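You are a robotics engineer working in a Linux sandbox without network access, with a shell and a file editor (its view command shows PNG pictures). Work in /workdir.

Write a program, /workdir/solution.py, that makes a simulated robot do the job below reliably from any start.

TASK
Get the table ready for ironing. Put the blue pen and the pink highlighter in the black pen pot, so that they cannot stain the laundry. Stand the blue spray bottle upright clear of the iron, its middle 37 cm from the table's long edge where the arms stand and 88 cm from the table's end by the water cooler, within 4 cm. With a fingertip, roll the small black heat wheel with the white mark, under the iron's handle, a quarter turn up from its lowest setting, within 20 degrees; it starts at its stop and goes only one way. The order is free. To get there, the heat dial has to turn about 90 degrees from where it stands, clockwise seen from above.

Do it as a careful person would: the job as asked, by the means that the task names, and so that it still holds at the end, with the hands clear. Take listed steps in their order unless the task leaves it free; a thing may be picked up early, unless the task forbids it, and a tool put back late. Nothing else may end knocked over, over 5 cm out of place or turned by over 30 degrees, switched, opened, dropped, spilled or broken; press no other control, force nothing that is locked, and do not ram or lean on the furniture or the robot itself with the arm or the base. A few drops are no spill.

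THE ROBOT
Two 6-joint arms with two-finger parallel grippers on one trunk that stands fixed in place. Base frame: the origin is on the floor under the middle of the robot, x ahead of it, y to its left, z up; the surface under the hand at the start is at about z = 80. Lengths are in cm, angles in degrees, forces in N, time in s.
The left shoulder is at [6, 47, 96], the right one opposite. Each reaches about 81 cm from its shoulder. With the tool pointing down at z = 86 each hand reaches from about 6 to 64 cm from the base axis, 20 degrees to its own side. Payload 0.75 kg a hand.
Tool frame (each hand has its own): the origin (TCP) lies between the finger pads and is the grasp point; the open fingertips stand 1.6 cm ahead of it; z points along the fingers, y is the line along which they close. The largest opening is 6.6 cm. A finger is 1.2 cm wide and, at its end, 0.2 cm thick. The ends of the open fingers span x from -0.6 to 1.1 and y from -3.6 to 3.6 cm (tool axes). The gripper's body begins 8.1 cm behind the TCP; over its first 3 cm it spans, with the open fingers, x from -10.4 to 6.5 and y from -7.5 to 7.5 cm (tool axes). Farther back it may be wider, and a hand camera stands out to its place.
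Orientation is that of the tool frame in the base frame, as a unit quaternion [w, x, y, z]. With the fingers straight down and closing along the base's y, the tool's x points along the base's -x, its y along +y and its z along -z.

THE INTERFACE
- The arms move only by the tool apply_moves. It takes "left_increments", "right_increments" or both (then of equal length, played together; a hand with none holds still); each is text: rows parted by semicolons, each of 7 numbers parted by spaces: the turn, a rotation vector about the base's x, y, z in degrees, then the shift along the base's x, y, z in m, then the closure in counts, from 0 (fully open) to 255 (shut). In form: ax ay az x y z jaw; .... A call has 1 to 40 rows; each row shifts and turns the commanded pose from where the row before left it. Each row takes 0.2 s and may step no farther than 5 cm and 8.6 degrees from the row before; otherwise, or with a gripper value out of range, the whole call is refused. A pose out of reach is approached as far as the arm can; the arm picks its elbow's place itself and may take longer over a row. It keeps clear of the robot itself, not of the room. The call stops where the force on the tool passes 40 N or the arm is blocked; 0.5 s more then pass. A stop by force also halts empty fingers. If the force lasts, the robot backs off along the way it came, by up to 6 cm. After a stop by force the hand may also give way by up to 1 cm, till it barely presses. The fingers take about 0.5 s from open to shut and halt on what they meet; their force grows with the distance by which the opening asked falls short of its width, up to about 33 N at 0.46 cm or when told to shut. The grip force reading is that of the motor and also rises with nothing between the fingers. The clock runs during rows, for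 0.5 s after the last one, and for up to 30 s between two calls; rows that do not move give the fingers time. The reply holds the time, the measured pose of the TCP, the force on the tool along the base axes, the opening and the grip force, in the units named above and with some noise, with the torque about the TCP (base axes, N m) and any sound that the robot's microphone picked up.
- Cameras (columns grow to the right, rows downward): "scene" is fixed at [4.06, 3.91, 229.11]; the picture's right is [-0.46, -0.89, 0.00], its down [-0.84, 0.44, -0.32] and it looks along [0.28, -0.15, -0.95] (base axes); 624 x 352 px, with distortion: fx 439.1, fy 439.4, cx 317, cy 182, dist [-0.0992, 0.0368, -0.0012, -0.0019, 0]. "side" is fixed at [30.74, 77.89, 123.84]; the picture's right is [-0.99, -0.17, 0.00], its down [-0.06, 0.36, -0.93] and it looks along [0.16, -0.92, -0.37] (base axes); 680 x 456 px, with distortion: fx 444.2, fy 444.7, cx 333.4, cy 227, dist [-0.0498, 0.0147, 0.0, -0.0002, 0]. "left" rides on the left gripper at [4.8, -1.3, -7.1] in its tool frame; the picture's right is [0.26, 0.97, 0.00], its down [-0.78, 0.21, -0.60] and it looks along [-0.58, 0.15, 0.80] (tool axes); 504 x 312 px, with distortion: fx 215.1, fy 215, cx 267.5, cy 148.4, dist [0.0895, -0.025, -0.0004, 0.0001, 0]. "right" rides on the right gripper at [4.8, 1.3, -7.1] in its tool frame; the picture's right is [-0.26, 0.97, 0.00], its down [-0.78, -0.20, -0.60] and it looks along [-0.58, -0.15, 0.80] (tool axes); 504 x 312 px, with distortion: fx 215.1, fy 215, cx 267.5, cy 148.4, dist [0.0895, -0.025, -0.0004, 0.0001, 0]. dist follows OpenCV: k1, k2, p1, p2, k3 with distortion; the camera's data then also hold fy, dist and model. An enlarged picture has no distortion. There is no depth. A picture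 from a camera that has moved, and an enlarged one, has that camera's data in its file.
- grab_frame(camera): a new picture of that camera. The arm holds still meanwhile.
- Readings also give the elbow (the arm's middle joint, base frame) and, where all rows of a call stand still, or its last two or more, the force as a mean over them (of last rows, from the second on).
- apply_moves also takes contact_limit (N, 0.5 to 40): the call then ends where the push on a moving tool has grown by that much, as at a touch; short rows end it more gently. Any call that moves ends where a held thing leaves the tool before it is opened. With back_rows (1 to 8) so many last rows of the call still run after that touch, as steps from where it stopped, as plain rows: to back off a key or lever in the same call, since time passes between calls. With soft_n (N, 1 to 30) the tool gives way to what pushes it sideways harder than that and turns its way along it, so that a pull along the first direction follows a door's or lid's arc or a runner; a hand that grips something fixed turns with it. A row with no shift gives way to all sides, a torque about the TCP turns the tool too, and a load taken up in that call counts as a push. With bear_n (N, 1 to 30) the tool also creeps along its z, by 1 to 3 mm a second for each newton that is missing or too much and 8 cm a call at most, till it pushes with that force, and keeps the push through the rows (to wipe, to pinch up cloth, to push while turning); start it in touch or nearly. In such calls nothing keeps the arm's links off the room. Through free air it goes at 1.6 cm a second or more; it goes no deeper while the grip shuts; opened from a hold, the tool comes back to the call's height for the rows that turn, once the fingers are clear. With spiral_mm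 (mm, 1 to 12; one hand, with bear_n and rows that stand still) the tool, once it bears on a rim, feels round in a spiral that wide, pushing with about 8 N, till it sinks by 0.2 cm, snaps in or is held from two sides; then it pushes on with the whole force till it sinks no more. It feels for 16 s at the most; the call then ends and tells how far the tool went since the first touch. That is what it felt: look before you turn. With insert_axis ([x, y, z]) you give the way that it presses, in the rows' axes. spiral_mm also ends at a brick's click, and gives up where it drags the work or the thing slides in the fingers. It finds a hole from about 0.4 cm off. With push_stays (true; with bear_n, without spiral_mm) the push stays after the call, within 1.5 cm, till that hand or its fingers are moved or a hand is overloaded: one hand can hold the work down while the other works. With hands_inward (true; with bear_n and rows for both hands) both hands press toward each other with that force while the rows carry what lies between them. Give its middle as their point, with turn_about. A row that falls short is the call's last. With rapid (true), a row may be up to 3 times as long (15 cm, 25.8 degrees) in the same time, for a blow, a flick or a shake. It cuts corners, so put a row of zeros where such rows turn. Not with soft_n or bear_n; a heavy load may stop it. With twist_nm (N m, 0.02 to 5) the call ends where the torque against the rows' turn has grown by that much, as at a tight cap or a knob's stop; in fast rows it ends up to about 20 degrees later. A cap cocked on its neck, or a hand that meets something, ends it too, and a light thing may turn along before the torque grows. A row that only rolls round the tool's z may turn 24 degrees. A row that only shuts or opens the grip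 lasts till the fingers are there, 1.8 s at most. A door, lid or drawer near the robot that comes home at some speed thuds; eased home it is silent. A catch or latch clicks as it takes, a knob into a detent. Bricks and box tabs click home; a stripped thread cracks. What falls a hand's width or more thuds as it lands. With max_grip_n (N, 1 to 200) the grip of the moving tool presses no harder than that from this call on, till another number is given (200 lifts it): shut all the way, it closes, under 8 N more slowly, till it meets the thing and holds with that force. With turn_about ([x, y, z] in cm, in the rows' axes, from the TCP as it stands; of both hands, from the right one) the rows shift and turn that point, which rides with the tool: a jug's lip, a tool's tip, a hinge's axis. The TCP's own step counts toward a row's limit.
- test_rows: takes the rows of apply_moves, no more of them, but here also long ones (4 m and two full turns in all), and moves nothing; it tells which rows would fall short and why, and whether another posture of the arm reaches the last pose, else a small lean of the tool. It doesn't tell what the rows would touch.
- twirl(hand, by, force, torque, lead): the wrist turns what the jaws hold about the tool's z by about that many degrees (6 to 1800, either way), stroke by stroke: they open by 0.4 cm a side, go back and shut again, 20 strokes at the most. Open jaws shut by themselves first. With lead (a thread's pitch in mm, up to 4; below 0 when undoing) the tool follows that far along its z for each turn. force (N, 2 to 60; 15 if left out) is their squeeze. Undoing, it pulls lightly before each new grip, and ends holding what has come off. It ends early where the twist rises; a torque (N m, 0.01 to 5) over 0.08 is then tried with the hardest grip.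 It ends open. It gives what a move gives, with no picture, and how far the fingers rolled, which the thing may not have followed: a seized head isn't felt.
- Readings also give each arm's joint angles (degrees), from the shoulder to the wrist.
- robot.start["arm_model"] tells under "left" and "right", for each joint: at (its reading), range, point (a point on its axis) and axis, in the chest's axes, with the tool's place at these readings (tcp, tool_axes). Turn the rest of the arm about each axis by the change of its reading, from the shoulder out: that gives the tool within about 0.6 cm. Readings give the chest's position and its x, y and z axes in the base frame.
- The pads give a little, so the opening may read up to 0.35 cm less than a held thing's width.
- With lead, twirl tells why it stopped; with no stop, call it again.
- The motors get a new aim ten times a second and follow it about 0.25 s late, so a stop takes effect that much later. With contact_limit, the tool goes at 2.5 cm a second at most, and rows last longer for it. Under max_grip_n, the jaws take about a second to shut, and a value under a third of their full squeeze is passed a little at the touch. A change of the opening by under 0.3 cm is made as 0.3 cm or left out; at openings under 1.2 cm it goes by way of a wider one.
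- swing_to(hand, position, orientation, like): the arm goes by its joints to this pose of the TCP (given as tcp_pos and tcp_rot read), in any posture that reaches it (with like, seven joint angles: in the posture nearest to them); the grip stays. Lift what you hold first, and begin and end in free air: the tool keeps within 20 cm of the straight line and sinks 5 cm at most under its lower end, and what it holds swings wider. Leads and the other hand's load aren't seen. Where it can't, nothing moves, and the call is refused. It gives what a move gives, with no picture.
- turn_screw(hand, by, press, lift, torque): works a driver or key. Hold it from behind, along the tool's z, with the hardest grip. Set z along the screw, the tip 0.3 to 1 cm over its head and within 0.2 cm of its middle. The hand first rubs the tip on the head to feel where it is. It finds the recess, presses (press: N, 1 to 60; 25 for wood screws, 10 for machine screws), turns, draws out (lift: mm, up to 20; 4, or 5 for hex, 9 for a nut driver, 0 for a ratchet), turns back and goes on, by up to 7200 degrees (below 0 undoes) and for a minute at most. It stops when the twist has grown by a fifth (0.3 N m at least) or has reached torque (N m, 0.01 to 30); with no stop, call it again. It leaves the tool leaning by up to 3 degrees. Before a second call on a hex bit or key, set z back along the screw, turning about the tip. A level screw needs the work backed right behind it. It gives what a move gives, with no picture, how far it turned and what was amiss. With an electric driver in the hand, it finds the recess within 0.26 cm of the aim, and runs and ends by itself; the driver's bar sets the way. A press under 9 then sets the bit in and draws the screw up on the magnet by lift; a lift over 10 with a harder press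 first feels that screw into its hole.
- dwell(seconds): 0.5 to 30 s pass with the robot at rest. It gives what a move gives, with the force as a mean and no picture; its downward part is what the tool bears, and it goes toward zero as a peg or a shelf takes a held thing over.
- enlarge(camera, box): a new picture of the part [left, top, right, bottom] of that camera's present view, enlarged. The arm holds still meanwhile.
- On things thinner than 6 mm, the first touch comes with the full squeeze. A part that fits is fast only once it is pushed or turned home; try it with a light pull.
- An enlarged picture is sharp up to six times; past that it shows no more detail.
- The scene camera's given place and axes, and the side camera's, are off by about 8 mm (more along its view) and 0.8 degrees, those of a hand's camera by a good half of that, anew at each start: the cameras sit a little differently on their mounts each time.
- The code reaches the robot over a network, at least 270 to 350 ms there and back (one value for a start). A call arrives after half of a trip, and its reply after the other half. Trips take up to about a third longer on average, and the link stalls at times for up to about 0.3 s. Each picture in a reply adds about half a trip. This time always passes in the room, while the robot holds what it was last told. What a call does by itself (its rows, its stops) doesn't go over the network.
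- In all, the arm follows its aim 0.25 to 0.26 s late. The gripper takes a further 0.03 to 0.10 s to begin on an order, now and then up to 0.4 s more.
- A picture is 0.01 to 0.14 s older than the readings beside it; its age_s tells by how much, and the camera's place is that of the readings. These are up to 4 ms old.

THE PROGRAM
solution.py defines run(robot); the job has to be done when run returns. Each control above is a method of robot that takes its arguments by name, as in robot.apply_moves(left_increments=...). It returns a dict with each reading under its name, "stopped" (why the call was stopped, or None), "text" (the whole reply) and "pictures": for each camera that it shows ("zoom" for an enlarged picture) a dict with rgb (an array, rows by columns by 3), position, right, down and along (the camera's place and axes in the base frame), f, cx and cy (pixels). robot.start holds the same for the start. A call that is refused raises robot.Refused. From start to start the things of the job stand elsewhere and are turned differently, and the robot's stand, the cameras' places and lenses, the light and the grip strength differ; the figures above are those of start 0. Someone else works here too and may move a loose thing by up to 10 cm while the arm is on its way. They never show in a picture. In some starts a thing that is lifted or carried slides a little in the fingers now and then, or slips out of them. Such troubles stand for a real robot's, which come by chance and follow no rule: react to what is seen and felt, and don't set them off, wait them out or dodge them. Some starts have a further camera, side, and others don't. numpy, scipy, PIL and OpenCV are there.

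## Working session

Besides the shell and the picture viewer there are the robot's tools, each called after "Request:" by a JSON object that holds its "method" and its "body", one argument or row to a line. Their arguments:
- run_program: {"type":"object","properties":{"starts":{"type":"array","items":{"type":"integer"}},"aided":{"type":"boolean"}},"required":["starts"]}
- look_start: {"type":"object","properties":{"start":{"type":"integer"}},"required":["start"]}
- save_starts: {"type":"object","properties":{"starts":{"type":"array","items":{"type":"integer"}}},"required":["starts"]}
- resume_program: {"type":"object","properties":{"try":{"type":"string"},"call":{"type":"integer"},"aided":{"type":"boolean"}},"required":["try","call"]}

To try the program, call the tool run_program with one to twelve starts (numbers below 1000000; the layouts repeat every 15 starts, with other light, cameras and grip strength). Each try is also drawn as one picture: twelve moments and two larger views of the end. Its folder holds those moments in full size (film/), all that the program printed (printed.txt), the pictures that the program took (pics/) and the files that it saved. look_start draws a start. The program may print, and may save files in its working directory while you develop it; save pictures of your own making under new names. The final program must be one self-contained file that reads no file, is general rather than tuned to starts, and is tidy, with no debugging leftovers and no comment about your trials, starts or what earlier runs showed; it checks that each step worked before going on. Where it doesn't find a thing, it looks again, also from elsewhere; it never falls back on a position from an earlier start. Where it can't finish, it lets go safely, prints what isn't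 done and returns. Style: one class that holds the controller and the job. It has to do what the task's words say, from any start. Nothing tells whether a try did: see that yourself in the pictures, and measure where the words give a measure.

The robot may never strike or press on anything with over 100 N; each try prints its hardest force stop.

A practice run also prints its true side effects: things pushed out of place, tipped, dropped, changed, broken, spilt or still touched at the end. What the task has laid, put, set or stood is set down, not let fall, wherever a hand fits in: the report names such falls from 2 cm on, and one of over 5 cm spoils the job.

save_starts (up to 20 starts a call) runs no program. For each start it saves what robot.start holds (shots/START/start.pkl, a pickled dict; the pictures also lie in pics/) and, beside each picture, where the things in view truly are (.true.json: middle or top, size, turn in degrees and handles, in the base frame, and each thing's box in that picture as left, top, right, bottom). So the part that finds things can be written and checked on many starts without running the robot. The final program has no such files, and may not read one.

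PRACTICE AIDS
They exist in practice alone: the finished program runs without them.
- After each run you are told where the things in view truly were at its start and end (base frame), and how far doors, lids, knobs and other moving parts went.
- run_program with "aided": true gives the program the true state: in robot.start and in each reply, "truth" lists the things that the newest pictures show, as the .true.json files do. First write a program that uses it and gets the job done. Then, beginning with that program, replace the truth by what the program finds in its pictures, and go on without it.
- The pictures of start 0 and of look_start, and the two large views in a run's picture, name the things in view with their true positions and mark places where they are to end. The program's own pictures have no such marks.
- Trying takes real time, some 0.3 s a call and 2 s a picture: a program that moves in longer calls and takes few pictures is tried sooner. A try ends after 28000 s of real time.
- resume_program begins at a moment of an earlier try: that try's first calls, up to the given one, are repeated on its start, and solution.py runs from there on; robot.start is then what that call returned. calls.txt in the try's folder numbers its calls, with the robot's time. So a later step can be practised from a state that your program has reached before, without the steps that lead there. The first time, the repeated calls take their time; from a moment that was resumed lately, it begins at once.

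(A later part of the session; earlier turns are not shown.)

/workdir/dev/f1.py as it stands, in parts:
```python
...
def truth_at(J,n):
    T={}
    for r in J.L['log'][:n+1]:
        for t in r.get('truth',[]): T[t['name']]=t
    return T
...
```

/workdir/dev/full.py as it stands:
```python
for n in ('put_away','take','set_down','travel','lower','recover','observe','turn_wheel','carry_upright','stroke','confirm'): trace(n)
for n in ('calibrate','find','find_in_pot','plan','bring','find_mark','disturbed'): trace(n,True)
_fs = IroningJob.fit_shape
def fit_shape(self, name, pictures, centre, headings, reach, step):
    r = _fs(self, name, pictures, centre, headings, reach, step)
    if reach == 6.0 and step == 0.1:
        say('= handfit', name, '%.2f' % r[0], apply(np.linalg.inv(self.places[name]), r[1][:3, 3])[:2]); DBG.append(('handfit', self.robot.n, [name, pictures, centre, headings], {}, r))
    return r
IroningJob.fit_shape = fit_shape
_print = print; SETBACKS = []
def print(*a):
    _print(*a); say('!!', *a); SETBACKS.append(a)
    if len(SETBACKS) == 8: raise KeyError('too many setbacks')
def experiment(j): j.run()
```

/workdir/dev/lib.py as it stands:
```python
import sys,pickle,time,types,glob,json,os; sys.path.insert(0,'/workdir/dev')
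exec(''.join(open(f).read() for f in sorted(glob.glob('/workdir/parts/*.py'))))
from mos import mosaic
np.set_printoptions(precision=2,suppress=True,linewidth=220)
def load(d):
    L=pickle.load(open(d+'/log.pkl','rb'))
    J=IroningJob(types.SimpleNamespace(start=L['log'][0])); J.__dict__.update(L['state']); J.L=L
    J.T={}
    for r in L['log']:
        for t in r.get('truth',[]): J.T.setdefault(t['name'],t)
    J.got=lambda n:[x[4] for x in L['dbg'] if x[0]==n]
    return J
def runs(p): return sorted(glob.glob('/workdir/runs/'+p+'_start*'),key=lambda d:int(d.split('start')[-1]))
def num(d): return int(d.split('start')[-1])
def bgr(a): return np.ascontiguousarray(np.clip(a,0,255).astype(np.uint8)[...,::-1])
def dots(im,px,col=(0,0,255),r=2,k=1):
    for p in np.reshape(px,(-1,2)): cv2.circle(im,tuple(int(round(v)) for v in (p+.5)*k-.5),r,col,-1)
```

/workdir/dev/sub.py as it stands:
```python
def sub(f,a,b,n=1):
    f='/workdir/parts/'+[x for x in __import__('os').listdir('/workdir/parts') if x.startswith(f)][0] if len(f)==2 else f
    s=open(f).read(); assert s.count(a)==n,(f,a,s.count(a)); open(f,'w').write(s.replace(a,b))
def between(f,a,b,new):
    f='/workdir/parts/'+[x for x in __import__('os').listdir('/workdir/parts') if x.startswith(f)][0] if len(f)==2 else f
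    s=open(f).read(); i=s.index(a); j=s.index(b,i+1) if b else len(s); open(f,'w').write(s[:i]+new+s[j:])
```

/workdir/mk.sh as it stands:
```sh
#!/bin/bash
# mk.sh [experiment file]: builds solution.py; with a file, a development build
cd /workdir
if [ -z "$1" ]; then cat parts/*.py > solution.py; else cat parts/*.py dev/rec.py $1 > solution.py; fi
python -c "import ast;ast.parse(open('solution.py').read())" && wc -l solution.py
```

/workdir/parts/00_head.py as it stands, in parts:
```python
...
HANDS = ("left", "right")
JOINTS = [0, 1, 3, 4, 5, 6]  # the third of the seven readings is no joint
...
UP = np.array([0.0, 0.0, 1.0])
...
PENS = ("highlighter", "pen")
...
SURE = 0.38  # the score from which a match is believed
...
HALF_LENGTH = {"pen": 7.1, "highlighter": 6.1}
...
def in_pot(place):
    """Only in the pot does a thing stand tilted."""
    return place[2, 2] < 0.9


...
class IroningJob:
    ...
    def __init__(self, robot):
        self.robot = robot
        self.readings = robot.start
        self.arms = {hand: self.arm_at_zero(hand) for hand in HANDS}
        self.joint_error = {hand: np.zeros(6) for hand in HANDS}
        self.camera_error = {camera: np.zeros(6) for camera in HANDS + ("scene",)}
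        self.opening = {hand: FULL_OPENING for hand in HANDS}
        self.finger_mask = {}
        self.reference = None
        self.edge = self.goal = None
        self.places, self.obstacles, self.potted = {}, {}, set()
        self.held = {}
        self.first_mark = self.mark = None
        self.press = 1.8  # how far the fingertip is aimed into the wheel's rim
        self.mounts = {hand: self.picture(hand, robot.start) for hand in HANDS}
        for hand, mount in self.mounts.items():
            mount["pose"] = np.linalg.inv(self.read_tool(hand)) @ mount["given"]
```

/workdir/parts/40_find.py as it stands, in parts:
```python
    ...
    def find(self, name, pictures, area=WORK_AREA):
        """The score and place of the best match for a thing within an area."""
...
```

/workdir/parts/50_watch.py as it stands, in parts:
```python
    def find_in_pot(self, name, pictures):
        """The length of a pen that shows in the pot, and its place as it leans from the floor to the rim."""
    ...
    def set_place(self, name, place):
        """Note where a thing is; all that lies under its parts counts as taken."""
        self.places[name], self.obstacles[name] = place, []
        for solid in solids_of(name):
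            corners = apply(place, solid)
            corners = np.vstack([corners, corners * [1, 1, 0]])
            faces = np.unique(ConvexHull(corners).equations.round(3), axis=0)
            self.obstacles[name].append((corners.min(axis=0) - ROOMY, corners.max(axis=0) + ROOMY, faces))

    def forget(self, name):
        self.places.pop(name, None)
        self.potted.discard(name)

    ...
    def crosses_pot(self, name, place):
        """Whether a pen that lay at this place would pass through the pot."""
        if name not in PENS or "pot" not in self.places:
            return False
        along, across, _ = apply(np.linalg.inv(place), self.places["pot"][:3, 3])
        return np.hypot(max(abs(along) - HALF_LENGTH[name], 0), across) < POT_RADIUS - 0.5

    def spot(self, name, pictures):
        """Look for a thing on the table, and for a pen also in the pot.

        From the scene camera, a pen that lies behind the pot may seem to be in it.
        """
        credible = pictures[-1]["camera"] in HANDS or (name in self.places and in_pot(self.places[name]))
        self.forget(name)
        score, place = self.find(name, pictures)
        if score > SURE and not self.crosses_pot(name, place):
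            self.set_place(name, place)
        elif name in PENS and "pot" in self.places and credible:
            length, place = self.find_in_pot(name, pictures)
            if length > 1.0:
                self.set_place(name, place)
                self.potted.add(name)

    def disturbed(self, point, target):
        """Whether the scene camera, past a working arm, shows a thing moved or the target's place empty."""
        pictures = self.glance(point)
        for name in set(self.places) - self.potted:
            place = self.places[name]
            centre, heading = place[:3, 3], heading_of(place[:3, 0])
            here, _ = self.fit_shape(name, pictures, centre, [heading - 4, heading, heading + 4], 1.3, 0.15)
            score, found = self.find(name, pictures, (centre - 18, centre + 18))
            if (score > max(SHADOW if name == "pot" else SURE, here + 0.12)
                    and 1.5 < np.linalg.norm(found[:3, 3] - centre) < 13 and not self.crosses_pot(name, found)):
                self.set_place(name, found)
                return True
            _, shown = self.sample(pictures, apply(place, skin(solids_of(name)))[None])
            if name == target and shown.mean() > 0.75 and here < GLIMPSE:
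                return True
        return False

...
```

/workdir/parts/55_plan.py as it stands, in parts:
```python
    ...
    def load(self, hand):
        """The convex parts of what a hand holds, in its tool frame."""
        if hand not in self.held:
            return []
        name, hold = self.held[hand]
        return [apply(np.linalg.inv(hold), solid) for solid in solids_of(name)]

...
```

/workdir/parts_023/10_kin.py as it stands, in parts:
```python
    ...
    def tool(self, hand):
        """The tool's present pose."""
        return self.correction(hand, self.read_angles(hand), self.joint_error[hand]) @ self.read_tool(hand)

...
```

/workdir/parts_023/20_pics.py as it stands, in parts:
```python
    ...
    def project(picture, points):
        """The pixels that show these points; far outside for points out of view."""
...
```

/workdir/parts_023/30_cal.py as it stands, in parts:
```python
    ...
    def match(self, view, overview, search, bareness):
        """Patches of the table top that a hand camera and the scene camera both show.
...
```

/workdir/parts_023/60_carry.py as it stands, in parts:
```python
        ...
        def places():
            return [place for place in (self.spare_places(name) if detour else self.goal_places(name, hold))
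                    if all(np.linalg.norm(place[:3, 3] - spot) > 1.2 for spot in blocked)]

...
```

View /workdir/v/a.png

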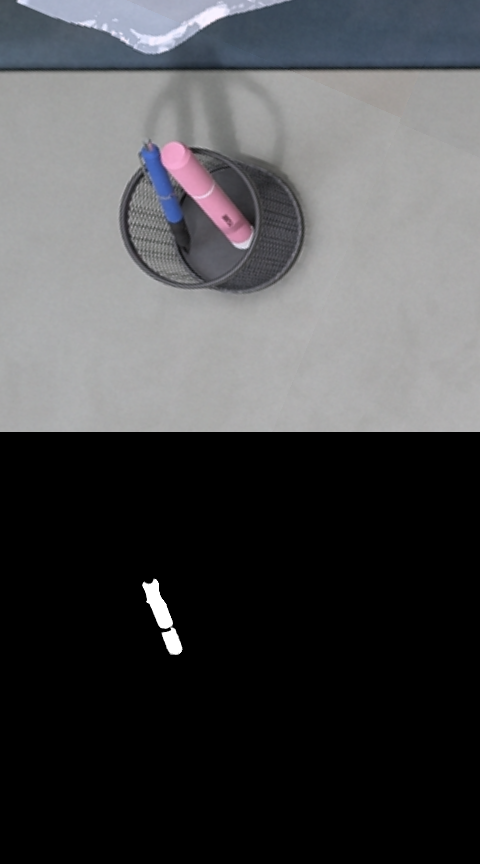

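```bash
cd /workdir; cat parts/10_kin.py parts/30_cal.py; cat dev/rec.py
```

```text
    # ------------------------------------------------------------- kinematics

    def arm_at_zero(self, hand):
        """The arm's model, in the base frame and with all joints at zero."""
        start = self.robot.start
        model = start["arm_model"][hand]
        chest = pose(np.array(start["chest axes"]).T, start["chest position"])
        axes = unit(np.array(model["axis"])[JOINTS])
        points = np.array(model["point"])[JOINTS]
        links = [chest @ link for link in self.chain(axes, points, -np.array(model["at"])[JOINTS])]
        return {
            "axes": np.array([link[:3, :3] @ axis for link, axis in zip(links, axes)]),
            "points": np.array([apply(link, point) for link, point in zip(links, points)]),
            "tool": links[-1] @ pose(Rotation.from_matrix(np.array(model["tool_axes"]).T).as_matrix(), model["tcp"]),
            "range": np.array(model["range"])[JOINTS],
        }

    @staticmethod
    def chain(axes, points, angles):
        """How each link moves when the joints turn by these angles."""
        links, link = [], np.eye(4)
        for axis, point, angle in zip(axes, points, angles):
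            rotation = turn(axis * angle)
            link = link @ pose(rotation, point - rotation @ point)
            links.append(link)
        return links

    def forward(self, hand, angles):
        arm = self.arms[hand]
        return self.chain(arm["axes"], arm["points"], angles)[-1] @ arm["tool"]

    def inverse(self, hand, target, near=0.0, spare=4.0):
        """Joint angles for a tool pose, with the forearm's roll not far from near, or None."""
        arm = self.arms[hand]
        shoulder, elbow, wrist = arm["points"][[1, 2, 4]]
        reach = apply(target @ np.linalg.inv(arm["tool"]), wrist) - shoulder
        upper, lower = np.linalg.norm(elbow - shoulder), np.linalg.norm(wrist - elbow)
        cosine = (reach @ reach - upper**2 - lower**2) / (2 * upper * lower)
        if abs(cosine) > 1:
            return None
        bend = np.arccos(cosine)
        lean = np.arctan2(np.hypot(*reach[:2]), reach[2]) - np.arctan2(lower * np.sin(bend), upper + lower * cosine)
        crank = np.arctan2(*(elbow - shoulder)[[0, 2]])
        heading, lift, fold = heading_of(reach), np.degrees(lean - crank), np.degrees(bend + crank)
        rest = (turn([0, 0, heading]) @ turn([0, lift + fold, 0])).T @ target[:3, :3] @ arm["tool"][:3, :3].T
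        signs = np.sign(arm["axes"].sum(axis=1))
        roll = near * signs[3]
        if np.hypot(*rest[:2, 2]) > 0.02:
            upright = heading_of(rest[:, 2])
            roll = upright if abs(upright - roll) < 120 else wrap(upright + 180)
        rest = turn([0, 0, -roll]) @ rest
        pitch = np.degrees(np.arctan2(rest[0, 2], rest[2, 2]))
        spin = heading_of((turn([0, -pitch, 0]) @ rest)[:, 0])
        angles = np.array([heading, lift, fold, roll, pitch, spin]) * signs
        low, high = arm["range"].T
        return angles if np.all((angles > low + spare) & (angles < high - spare)) else None

    def shoulder(self, hand):
        return self.arms[hand]["points"][1]

    def read_angles(self, hand):
        return np.array(self.readings[hand + "_joint angles"])[JOINTS]

    def correction(self, hand, angles, error):
        """What carries a pose that is read at these joint angles to the real one."""
        return self.forward(hand, angles + error) @ np.linalg.inv(self.forward(hand, angles))

    def read_tool(self, hand):
        rotation = Rotation.from_quat(self.readings[hand + "_tcp_rot"], scalar_first=True)
        return pose(rotation.as_matrix(), self.readings[hand + "_tcp_pos"])

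    def tool(self, hand):
        """The tool's present pose."""
        return self.correction(hand, self.read_angles(hand), self.joint_error[hand]) @ self.read_tool(hand)

    def posture(self, hand, radius, heading, height, pitch, roll=0.0):
        """A tool pose in the arm's own plane; heading and roll count inward."""
        heading *= INWARD[hand]
        position = self.shoulder(hand) * [1, 1, 0] + radius * level(heading) + height * UP
        return pose(aim(heading, pitch, roll * INWARD[hand]), position)

    # ------------------------------------------------------------ calibration

    def texture(self, pictures, points):
        """The table top's faint pattern at grid points, where it is seen, and where it is bare."""
        colours, seen = self.sample(pictures, points)
        weight = seen.astype(np.float32)
        grey = np.log(colours.mean(axis=2) + 0.06) * weight
        fine, coarse = (cv2.GaussianBlur(grey, (0, 0), s) / (cv2.GaussianBlur(weight, (0, 0), s) + 1e-6) for s in (1.2, 4))
        kinds = tints(colours)
        bare = ndimage.binary_closing(kinds["grey"] + kinds["pad"] > 0.5, iterations=2)
        return np.tanh((fine - coarse) / 0.012) * weight, seen, bare

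    def match(self, view, overview, search, bareness):
        """Patches of the table top that a hand camera and the scene camera both show.

        Gives the rays of both cameras, and weights that count a patch on a straight
        edge only across it.
        """
        step, half = 0.25, 12
        reach = int(search / step)
        foot = view["pose"][:3, 3]
        points = self.grid(foot - 50, foot + 50, step)
        own, seen, _ = self.texture([view], points)
        whole, known, bare = self.texture(overview, points)
        seen &= np.linalg.norm(points - foot, axis=2) < 1.9 * (foot[2] - TABLE_Z)
        here, there, weights = [], [], []
        for i, j in itertools.product(range(half + reach, len(points) - half - reach, 10), repeat=2):
            patch = np.s_[i - half:i + half + 1, j - half:j + half + 1]
            if not (seen[patch].all() and known[patch].all()) or bare[patch].mean() < bareness:
                continue
            window = whole[i - half - reach:i + half + reach + 1, j - half - reach:j + half + reach + 1]
            score = cv2.matchTemplate(window, own[patch], cv2.TM_CCOEFF_NORMED)
            a, b = np.unravel_index(score.argmax(), score.shape)
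            if score[a, b] < 0.45 or not (0 < a < 2 * reach and 0 < b < 2 * reach):
                continue
            top = score[a - 1:a + 2, b - 1:b + 2]
            slope = np.array([top[2, 1] - top[0, 1], top[1, 2] - top[1, 0]]) / 2
            cross = (top[2, 2] + top[0, 0] - top[0, 2] - top[2, 0]) / 4
            curve = -np.array([[top[:, 1] @ [1, -2, 1], cross], [cross, top[1] @ [1, -2, 1]]])
            values, vectors = np.linalg.eigh(curve)
            offset = np.array([a, b]) - reach + np.clip(np.linalg.solve(curve + 0.003 * np.eye(2), slope), -1, 1)
            here.append(points[i, j])
            there.append(points[i, j] + np.r_[offset * step, 0])
            weights.append(np.clip(values[:, None] / 0.06 - 0.1, 0, 1) * vectors.T)
        return (apply(np.linalg.inv(view["pose"]), np.reshape(here, (-1, 3))),
                apply(np.linalg.inv(overview[0]["pose"]), np.reshape(there, (-1, 3))),
                np.reshape(weights, (-1, 2, 2)))

    def tip_pixels(self, hand, camera_error, corners=TIP_CORNERS):
        """Where a hand's camera shows points that are given in its tool's frame."""
        mount = self.mounts[hand]
        error = pose(turn(camera_error[hand][:3]), camera_error[hand][3:])
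        return self.project(dict(mount, pose=mount["pose"] @ error), corners)

    def find_fingertips(self, hand, views):
        """The pixels of the open fingers' corners; the fingers stay dark in all views."""
        brightest = np.max([view["rgb"].max(axis=2) for view in views], axis=0)
        labels, _ = ndimage.label(ndimage.binary_opening(brightest < 90, iterations=2))
        fingers = (labels > 0) & (np.bincount(labels.ravel())[labels] > 2000)
        self.finger_mask[hand] = ndimage.binary_dilation(fingers, iterations=4)
        fine = cv2.resize(np.where(self.finger_mask[hand], brightest, 255), None, fx=4, fy=4)
        dark = (np.argwhere(fine < 90)[:, ::-1] + 0.5) / 4 - 0.5
        guesses = self.tip_pixels(hand, self.camera_error)
        beyond = self.tip_pixels(hand, self.camera_error, TIP_CORNERS * [2.5, 0.85, 1])
        nearest = np.linalg.norm(dark[:, None] - guesses, axis=2).argmin(axis=1)
        return np.array([max(dark[nearest == side], key=(beyond - guesses)[side].dot) for side in (0, 1)])

    def calibrate(self, overview, views):
        """Fit the joints' and cameras' errors so that all pictures agree on the table top."""
        tips = {hand: self.find_fingertips(hand, views[hand]) for hand in HANDS}
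        hand_views = [dict(view, clear=~self.finger_mask[hand]) for hand in HANDS for view in views[hand]]
        spread = np.r_[np.tile([0.9, 0.7, 0.9, 2.5, 1.5, 2.5], 2), np.tile([0.4, 0.4, 0.4, 0.5, 0.5, 0.5], 2),
                       0.6, 0.6, 0.6, 0.6, 0.6, 1.0]

        def unpack(values):
            parts = values.reshape(5, 6)
            return dict(zip(HANDS + ("scene",), parts[2:])), dict(zip(HANDS, parts[:2]))

        def misses(values):
            errors = unpack(values)
            scene = self.camera_pose(overview[0], *errors)
            return np.concatenate([
                np.einsum("nij,nj->ni", weights, (self.meet(self.camera_pose(view, *errors), own) - self.meet(scene, theirs))[:, :2])
                for view, (own, theirs, weights) in zip(hand_views, matches)])

        def costs(values):
            tip_misses = [self.tip_pixels(hand, unpack(values)[0]) - tips[hand] for hand in HANDS]
            return np.r_[(trust * misses(values)).ravel(), np.ravel(tip_misses), values / spread]

        values = np.zeros(30)
        for search, bareness, tolerances in ((6.0, 0, (2.0, 1.0, 0.5)), (2.5, 0, (0.5, 0.3)), (1.25, 0.9, (0.3, 0.15))):
            matches = [self.match(view, overview, search, bareness) for view in hand_views]
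            for tolerance in np.repeat(tolerances, 3):
                trust = 1 / (1 + (misses(values) ** 2).sum(axis=1, keepdims=True) / tolerance**2) / (3 * tolerance)
                values = least_squares(costs, values, max_nfev=2).x
            self.camera_error, self.joint_error = unpack(values)
            for picture in overview + hand_views:
                picture["pose"] = self.camera_pose(picture, self.camera_error, self.joint_error)
        return np.median(np.linalg.norm(misses(values), axis=1))


# ======================= development recorder =======================
import pickle, time, traceback
np.set_printoptions(precision=2, suppress=True, linewidth=220)
DBG = []
def say(*a):
    with open('dbg.txt', 'a') as f: f.write(' '.join(map(str, a)) + '\n')
def brief(v):
    if isinstance(v, np.ndarray) and v.shape == (4, 4):
        z = v[:3, 2]; h = heading_of(z) if abs(z[2]) < .9998 else heading_of(-v[:3, 0]); p = np.degrees(np.arcsin(np.clip(-z[2], -1, 1)))
        r = heading_of((aim(h, p).T @ v[:3, :3])[:, 0])
        return '<%.2f %.2f %.2f h%.0f p%.1f r%.0f>' % (*v[:3, 3], h, p, r)
    if isinstance(v, np.ndarray): return str(v) if v.size <= 12 else 'arr%s' % (v.shape,)
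    if isinstance(v, dict): return 'pic:' + v['camera'] if 'rgb' in v else '{' + ', '.join('%s:%s' % (k, brief(x)) for k, x in v.items()) + '}'
    if isinstance(v, (list, tuple)): return '[' + ', '.join(brief(x) for x in v[:5]) + (' ..%d' % len(v) if len(v) > 5 else '') + ']'
    if isinstance(v, float): return '%.2f' % v
    return str(v)[:60]
NAMES = {'pen': 'pen', 'highlighter': 'highlighter', 'pen pot': 'pot', 'blue spray bottle': 'bottle', 'heat dial': 'wheel', 'black iron': 'iron', 'trigger': 'trigger'}
class Rec:
    def __init__(s, robot): s.r = robot; s.start = robot.start; s.Refused = robot.Refused; s.log = [dict(robot.start, call='start', args={})]; s.job = None; s.n = 0; s.truth = {}; s.first = {}
    def __getattr__(s, name):
        def f(**kw):
            r = getattr(s.r, name)(**kw); s.n += 1
            d = dict(r, call=name, args=kw); d['pictures'] = {c: {k: v for k, v in p.items()} for c, p in r.get('pictures', {}).items()}
            s.log.append(d)
            if name == 'apply_moves':
                for h in HANDS:
                    if h + '_increments' in kw:
                        j = s.job; old = j.readings; j.readings = r; T = j.tool(h); j.readings = old
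                        say('      #%d t%.0f %s rows%d' % (s.n, r['time'], h[0], kw[h + '_increments'].count(';') + 1), brief(T), 'F', np.round(r[h + '_wrist_force']).astype(int), 'w', r[h + '_gripper_width'], round(r[h + '_grasp_force']), 'q', np.round(r[h + '_joint angles'])[JOINTS].astype(int), ('STOP ' + str(r['stopped'])[25:75]) if r['stopped'] else '', r.get('sound', r.get('sounds', '')))
            else: say('      #%d' % s.n, name, kw)
            for t in r.get('truth', []):
                n = NAMES.get(t['name'])
                if not n: continue
                v = np.r_[t['centre'], t.get('yaw', 0) / 10, t.get('tilt', 0) / 10, t.get('now', 0) / 10]; old = s.truth.get(n); s.truth[n] = v
                if old is None: s.first[n] = v; continue
                held = [h for h in HANDS if s.job.held.get(h, (0,))[0] == n]
                if held and name == 'apply_moves':
                    j = s.job; o = j.readings; j.readings = r; T = j.tool(held[0]); j.readings = o; P = T @ np.linalg.inv(j.held[held[0]][1])
                    c = apply(P, [0, 0, 6.9 if n == 'bottle' else THICKNESS[n] / 2])
                    say('        ~ in hand', n, v[:3], 'off', v[:3] - c, 'tool', (v[:3] - c) @ T[:3, :3], 'yaw', v[3] * 10, 'tilt', v[4] * 10, 'exp %.0f' % np.degrees(np.arccos(P[2, 2]) if n == 'bottle' else np.arcsin(abs(P[2, 0]))))
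                elif not held and n != 'trigger' and np.abs(v - old).max() > 0.25: say('        * moved', n, old * [1, 1, 1, 10, 10, 10], '->', v * [1, 1, 1, 10, 10, 10])
            return r
        return f
TRACE = {}
def trace(name, keep=False):
    inner = getattr(IroningJob, name, None)
    if inner is None: return
    def f(self, *a, **k):
        t = time.process_time()
        if not keep: say('>', name, *[brief(x) for x in a], brief(k) if k else '')
        r = inner(self, *a, **k)
        if keep:
            say('=', name, *[brief(x) for x in a], '->', brief(r), '%.1fs' % (time.process_time() - t)); DBG.append((name, self.robot.n, [x for x in a if not callable(x)], k, r))
        return r
    setattr(IroningJob, name, f)
def run(robot):
    rec = Rec(robot); job = IroningJob(rec); rec.job = job
    try: experiment(job)
    except Exception: say(traceback.format_exc()); print(traceback.format_exc()[-200:])
    finally: pickle.dump(dict(log=rec.log, dbg=DBG, state={k: v for k, v in job.__dict__.items() if k != 'robot'}), open('log.pkl', 'wb'))
```

```bash
cd /workdir; cat dev/f1.py | head -30; python - <<'EOF'
import pickle
L=pickle.load(open('/workdir/runs/025_start52/log.pkl','rb'))
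print([t for t in L['log'][169]['truth'] if t['name']=='pen'])
EOF
cat > dev/an4.py <<'EOF'
# error of the believed pen foot relative to the pot at entry
exec(open('/workdir/dev/f1.py').read().split("if __name__")[0])
import re
R=[]
for p in sys.argv[1:]:
  for d in runs(p):
    J=load(d); D=J.L['dbg']; L=J.L['log']; txt=open(d+'/dbg.txt').read().split('\n')
    for x in D:
        if x[0]=='bring' and in_pot(x[4]):
            pot=[y for y in D if y[0]=='find' and y[2][0]=='pot' and len(y[2][1])>3 and y[1]<=x[1]][-1][4][1][:3,3]
            n=x[1]+1
            while not L[n]['args'].get('bear_n'): n+=1
            hand=x[2][0]; out=[]
            for m in (x[1]-2,n-1,n):
                T=truth_at(J,m); i=[k for k,l in enumerate(txt) if re.match(r'\s*#%d '%m,l)][0]
                mm=re.match(r'\s*~ in hand (\w+) .*off \[(.*?)\].*tilt (\S+) exp (\S+)',txt[i+1])
                if not mm: out.append(None); continue
                off=np.array(mm[2].split(),float); e=off[:2]-(np.array(T['pen pot']['centre'])-pot)[:2]; out.append((e,float(mm[3])-float(mm[4]),mm[1]))
            if out[2] is None: continue
            q=np.array(L[n][hand+'_joint angles'])[JOINTS]
            R.append((np.linalg.norm(out[2][0]),d[-11:],hand,out[2][2],out[0] and out[0][0],out[2][0],out[2][1],q.round().astype(int)))
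R.sort(key=lambda r:-r[0]); print(len(R),np.percentile([r[0] for r in R],[50,75,90,95,100]))
for r in R[:16]: print('%.1f'%r[0],*r[1:])
EOF
python dev/an4.py 022 023 024 025
```

```text
# replays find() on the overviews of some runs, against the truth
exec(open('/workdir/dev/lib.py').read())
N={'pen':'pen','highlighter':'highlighter','pot':'pen pot','bottle':'blue spray bottle','iron':'heat dial'}
def truth_at(J,n):
    T={}
    for r in J.L['log'][:n+1]:
        for t in r.get('truth',[]): T[t['name']]=t
    return T
def report(J,tag,pics,T):
    s=tag
    for n in THINGS:
        J.places={}
        sc,P=J.find(n,pics); t=T[N[n]]
        e=np.hypot(*(P[:2,3]-t['centre'][:2])) if P is not None else -1
        a=wrap(heading_of(P[:3,0])-(90 if n=='iron' else t.get('yaw',0))) if P is not None and n!='pot' else 0
        s+=' | %s%s %.2f e%4.1f a%4.0f'%(n[:3],'^' if n in PENS and t['centre'][2]>82 else ' ',sc,e,a)
    print(s,flush=True)
if __name__=='__main__':
  for p in sys.argv[1:]:
    for d in runs(p):
        J=load(d); X=[x for x in J.L['dbg'] if x[0]=='find' and x[2][0]=='pot' and len(x[2][1])>3]
        if not X: report(J,d[-11:],J.got('survey')[0][0],J.T); continue
        for x in X[:1]+X[3:4]+X[-1:]: report(J,d[-11:],x[2][1],truth_at(J,x[1]))
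[{'name': 'pen', 'centre': [45.1, -1.5, 100.1], 'size': [14.2, 1.2, 1.0], 'yaw': 154.0, 'tilt': 75, 'foot_top_z': [93.1, 107.1]}]
97 [0.36 0.56 0.71 1.27 2.48]
2.5 023_start26 right highlighter [-0.54 -2.45] [-0.57 -2.41] 3.0 [ 54  39  58 -12  31  11]
1.8 023_start26 left pen [-0.41 -1.89] [-0.44 -1.77] 2.0 [ 34  18  94  71  34 -88]
1.8 024_start37 left pen [0.93 1.15] [1.21 1.27] 5.0 [ 43  34  69  57  41 -74]
1.6 025_start52 left pen [0.44 1.21] [0.47 1.51] -5.0 [ 62  27  81 -67  35  83]
1.4 022_start15 left pen [-1.22 -0.47] [-1.29 -0.43] 4.0 [ 56  13 106 -69  58 106]
1.3 022_start29 left pen [-0.17 -0.11] [-0.17  1.24] -19.0 [  23   20   90   67   66 -103]
1.1 022_start15 left highlighter [-0.91 -0.34] [-1.05 -0.34] 0.0 [ 48   6 110 -54  35  75]
0.8 023_start33 left pen [-0.48 -0.65] [-0.6  -0.58] -1.0 [ 53  12 108 -70  46  99]
0.8 022_start16 left pen [0.15 0.54] [0.3  0.69] 4.0 [ 46  27  80  59  25 -71]
0.7 022_start29 left pen [-0.45 -0.45] [-0.6  -0.44] 15.0 [ 49   8 108 -72  24  85]
0.7 025_start44 left highlighter [-0.64 -0.33] [-0.64 -0.23] 1.0 [ 50  18 103 -80  34 100]
0.7 025_start48 left pen [-0.26 -0.57] [-0.33 -0.59] -1.0 [ 52  12 108 -70  45 100]
0.7 /022_start7 right highlighter [-0.55 -0.29] [-0.58 -0.34] 0.0 [ 57  20  87 -51  37  64]
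0.7 025_start51 left pen [ 0.11 -0.72] [ 0.17 -0.64] -1.0 [ 32   7 107  59  36 -78]
0.6 025_start44 left pen [-0.3  -0.48] [-0.48 -0.41] -2.0 [ 50  13 107 -76  34  97]
0.6 022_start13 left pen [ 0.07 -0.65] [ 0.05 -0.61] 0.0 [ 32  14 104  78  35 -92]
```

```bash
cd /workdir; cat > dev/d11.py <<'EOF'
exec(open('/workdir/dev/f1.py').read().split("if __name__")[0])
ims=[]
for d in sum([runs(p) for p in sys.argv[1:]],[]):
    J=load(d); D=J.L['dbg']; L=J.L['log']
    for k,x in enumerate(D):
        if x[0]=='bring' and in_pot(x[4]):
            g=[y for y in D[:k] if y[0]=='find' and len(y[2][1])==2][-1]; z=g[2][1][1]; hand=x[2][0]
            J.readings=L[g[1]]; tool=J.tool(hand); T=truth_at(J,g[1]); name=[n for n in PENS if T[n]['centre'][2]>93][0]
            c=J.project(z,tool[:3,3]-3*UP).astype(int); im=bgr(z['rgb']*z['gain']*150); dots(im,J.project(z,tool[:3,3]),r=2)
            im=cv2.copyMakeBorder(im,80,80,80,80,0)[c[1]:c[1]+160,c[0]:c[0]+160]; im=cv2.resize(im,None,fx=1.4,fy=1.4); cv2.putText(im,d[-2:]+hand[0]+name[:3],(2,12),0,.45,(0,255,255)); ims.append(im)
ims=ims[:24]; cv2.imwrite('/workdir/v/a.png',np.vstack([np.hstack(ims[i:i+6]) for i in range(0,len(ims)-5,6)]))
EOF
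python dev/d11.py 025
```

```text
Traceback (most recent call last):
  File "/workdir/dev/d11.py", line 8, in <module>
    J.readings=L[g[1]]; tool=J.tool(hand); T=truth_at(J,g[1]); name=[n for n in PENS if T[n]['centre'][2]>93][0]
                             ~~~~~~^^^^^^
  File "<string>", line 303, in tool
  File "<string>", line 291, in read_angles
KeyError: 'left_joint angles'
```

View /workdir/v/a.png

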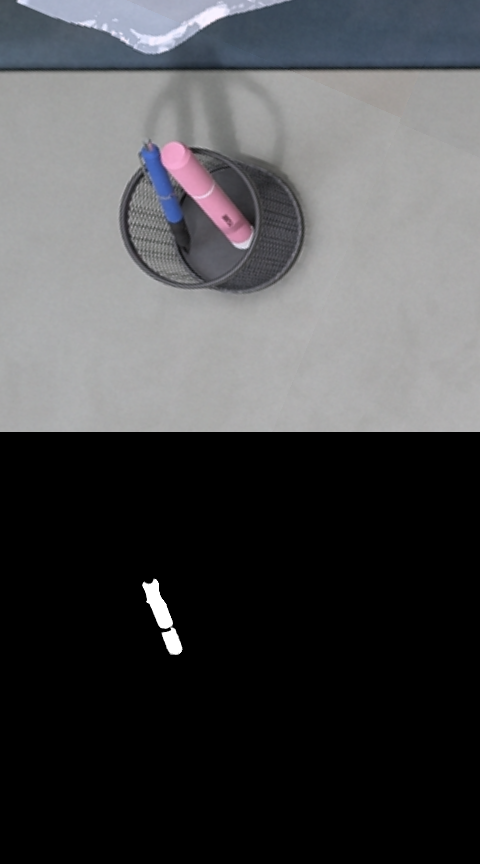

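```bash
cd /workdir; sed -i 's/J.readings=L\[g\[1\]\]/J.readings=L[g[1]-2]/' dev/d11.py; python dev/d11.py 025
```

```text
(no output)
```

View /workdir/v/a.png

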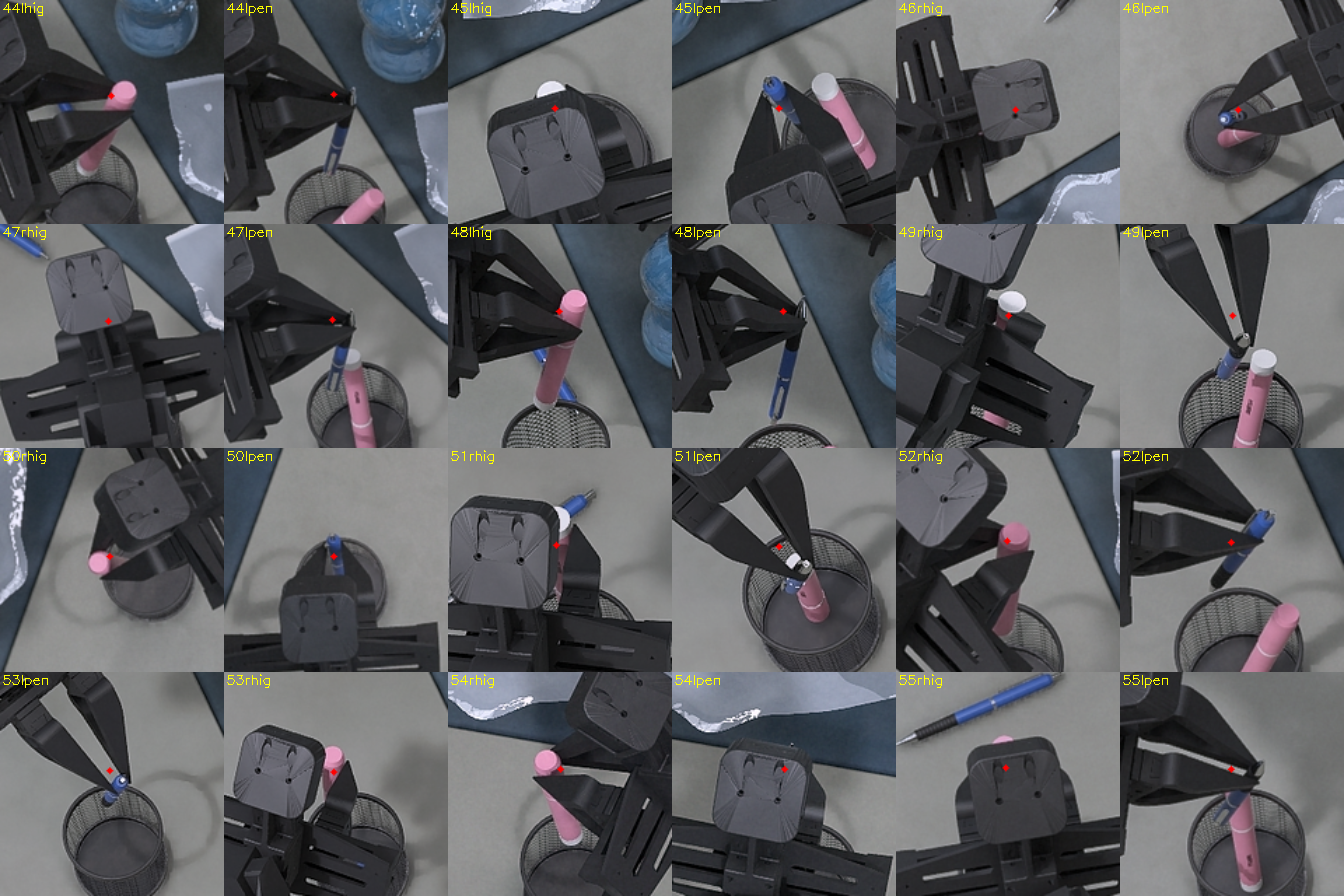

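```bash
cd /workdir; cat > dev/d12.py <<'EOF'
# lying score against in-pot length for pens, in all overviews
exec(open('/workdir/dev/f1.py').read().split("if __name__")[0])
from multiprocessing import Pool
def one(d):
    J=load(d); D=J.L['dbg']; out=[]
    for k,x in enumerate(D):
        if x[0]=='find' and x[2][0] in PENS and len(x[2][1])>3 and x[4][1] is not None:
            name=x[2][0]; pot=[y for y in D[:k] if y[0]=='find' and y[2][0]=='pot' and len(y[2][1])>3][-1][4][1]; J.places={'pot':pot}
            t=truth_at(J,x[1])[name]; length,_=J.find_in_pot(name,x[2][1])
            out.append((d[-11:],x[1],name,t['centre'][2]>83,x[4][0],J.crosses_pot(name,x[4][1]),length))
    return out
if __name__=='__main__':
    cv2.setNumThreads(1)
    with Pool(2) as P: R=sum(P.map(one,sum([runs(p) for p in sys.argv[1:]],[])),[])
    for name in PENS:
        I=[r for r in R if r[2]==name and r[3]]; O=[r for r in R if r[2]==name and not r[3]]
        print(name,'in pot',len(I),'length',np.percentile([r[6] for r in I],[0,2,10,50]),'lying',len(O),'score',np.percentile([r[4] for r in O],[0,2,10,50]))
        ph=[r for r in I if r[4]>.33]; print('  phantom ratio',np.percentile([r[6]/r[4] for r in ph],[0,10,50,100]),len(ph),'max score',max(r[4] for r in ph),[ (r[0],round(float(r[4]),2),round(r[6]/r[4],1)) for r in ph if not r[5]][:8])
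        print('  lying',[(r[0],round(float(r[4]),2),round(r[6]/r[4],1)) for r in sorted(O,key=lambda r:-r[6]/r[4])[:6]])
        print('  short',[(r[0],r[1],round(r[6],1)) for r in sorted(I,key=lambda r:r[6])[:6]])
EOF
python dev/d12.py 022 023 024 025
```

```text
highlighter in pot 156 length [0.   2.69 3.93 6.17] lying 134 score [0.57 0.65 0.78 0.89]
  phantom ratio [ 0.    9.7  10.69 12.88] 147 max score 0.80813646 [('023_start26', 0.59, np.float64(0.0)), ('023_start26', 0.59, np.float64(0.0)), ('023_start26', 0.59, np.float64(0.0))]
  lying [('/022_start6', 0.89, np.float64(0.0)), ('/022_start6', 0.89, np.float64(0.0)), ('/022_start7', 0.57, np.float64(0.0)), ('/022_start7', 0.57, np.float64(0.0)), ('/022_start7', 0.57, np.float64(0.0)), ('/022_start8', 0.84, np.float64(0.0))]
  short [('023_start26', 122, np.float64(0.0)), ('023_start26', 129, np.float64(0.0)), ('023_start26', 136, np.float64(0.0)), ('022_start29', 166, np.float64(2.7)), ('024_start43', 142, np.float64(2.7)), ('025_start51', 128, np.float64(2.8))]
pen in pot 112 length [0.55 0.91 1.86 4.12] lying 176 score [0.45 0.48 0.56 0.68]
  phantom ratio [ 7.78  8.65  9.81 12.57] 80 max score 0.6049216 [('025_start52', 0.42, np.float64(9.6)), ('025_start52', 0.42, np.float64(9.6)), ('025_start52', 0.42, np.float64(9.6)), ('025_start52', 0.42, np.float64(9.6)), ('025_start52', 0.42, np.float64(9.6)), ('025_start52', 0.42, np.float64(9.6)), ('025_start52', 0.42, np.float64(9.5)), ('025_start52', 0.42, np.float64(9.6))]
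  lying [('025_start48', 0.67, np.float64(2.9)), ('025_start48', 0.67, np.float64(2.9)), ('025_start48', 0.67, np.float64(2.9)), ('025_start48', 0.67, np.float64(2.9)), ('/022_start6', 0.69, np.float64(0.0)), ('/022_start6', 0.69, np.float64(0.0))]
  short [('024_start23', 112, np.float64(0.5)), ('024_start23', 142, np.float64(0.6)), ('024_start38', 265, np.float64(0.9)), ('024_start38', 180, np.float64(0.9)), ('024_start23', 180, np.float64(1.2)), ('024_start23', 241, np.float64(1.3))]
```

```bash
cd /workdir; python - <<'EOF'
exec(open('/workdir/dev/sub.py').read())
between('50','    def spot(self','    def disturbed(','''    def spot(self, name, pictures):
        """Look for a thing on the table, and for a pen also in the pot.

        A pen in the pot and one that lies behind it can look alike, so it counts where it was last put.
        """
        self.forget(name)
        score, place = self.find(name, pictures)
        lies = score > SURE and not self.crosses_pot(name, place)
        credible = name in self.put_in_pot or (name in PENS and pictures[-1]["camera"] in HANDS and not lies)
        if credible and "pot" in self.places:
            length, leaning = self.find_in_pot(name, pictures)
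            if length > (HALF_LENGTH[name] * score if lies else 1.0):
                self.potted.add(name)
                place = leaning
        if lies or name in self.potted:
            self.set_place(name, place)

''')
sub('50','''        self.places[name], self.obstacles[name] = place, []
''','''        self.places[name], self.obstacles[name] = place, []
        if in_pot(place):
            self.put_in_pot.add(name)
''')
sub('00','''        self.places, self.obstacles, self.potted = {}, {}, set()
''','''        self.places, self.obstacles = {}, {}
        self.put_in_pot, self.potted = set(), set()  # the pens that were let go in the pot, and those now seen there
''')
EOF
./mk.sh dev/full.py; cat parts/45_table.py
```

```text
1388 solution.py

    def find_long_edge(self, pictures):
        """A frame on the table's near edge, with x across the table and y along it, or None."""
        points = self.grid((10, -50), (42, 50), 0.1, 0.0)[:, ::10]
        best = (0.0, None)
        for heading in np.arange(-6, 6.1, 0.25):
            frame = pose(turn(heading * UP), TABLE_Z * UP)
            colours, seen = self.sample(pictures, apply(frame, points))
            light = ndimage.gaussian_filter1d(np.log(colours.mean(axis=2) + 0.03), 1.0, axis=0)
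            both = seen[4:] & seen[:-4]
            share = (np.tanh(np.abs(light[4:] - light[:-4]) / 0.1) * both).sum(axis=1) / (both.sum(axis=1) + 5)
            lines = np.flatnonzero((share > 0.4) & (share == ndimage.maximum_filter1d(share, 15)))
            if len(lines) and share[lines[-1]] + 0.2 * points[lines[-1], 0, 0] > best[0]:
                across = points[lines[-1] + 2, 0, 0]
                best = (share[lines[-1]] + 0.2 * points[lines[-1], 0, 0], frame @ pose(np.eye(3), [across, 0, 0]))
        return best[1]

    def find_end(self, picture, edge):
        """How far along its edge the table ends at the cooler's wooden stand, or None."""
        points = self.grid((20, 70), (42, 150), 0.2, 0.0)
        colours, seen = self.sample([picture], apply(edge, points))
        wood = ndimage.binary_opening((tints(colours)["wood"] > 0.5) & seen, np.ones((3, 8)))
        first = wood.argmax(axis=1)
        ends = [points[row, column, 1] for row, column in enumerate(first) if column > 10 and seen[row, column - 10:column].all()]
        return np.median(ends) if len(ends) > 20 else None

    def find_mark(self, picture, centre, heading):
        """The wheel's middle and its mark's heading, given rough values of both, or None."""
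        points = self.grid(centre - 4.5, centre + 4.5, 0.04, centre[2])
        colours, seen = self.sample([picture], points)
        light = np.log(colours.mean(axis=2) + 0.05) * seen
        ridge = cv2.morphologyEx(light, cv2.MORPH_TOPHAT, cv2.getStructuringElement(cv2.MORPH_ELLIPSE, (19, 19)))
        labels, count = ndimage.label((ridge > 0.45) & (ridge > 0.62 * ndimage.maximum_filter(ridge, 25)) & seen)
        best = (0.0, None)
        for label in range(1, count + 1):
            spots = points[labels == label]
            if len(spots) < 60:
                continue
            spreads, axes = np.linalg.eigh(np.cov(spots[:, :2].T))
            width, length = np.sqrt(12 * spreads)
            for found in heading_of(axes[:, 1]), heading_of(-axes[:, 1]):
                middle = spots.mean(axis=0) - MARK_RADIUS * level(found)
                off = np.linalg.norm(middle - centre)
                score = ridge[labels == label].mean() / (2 + off + abs(wrap(found - heading)) / 60)
                if 0.9 < length < 1.8 and width < 0.5 and off < 2.5 and score > best[0]:
                    best = (score, (middle, found))
        return best[1]
```

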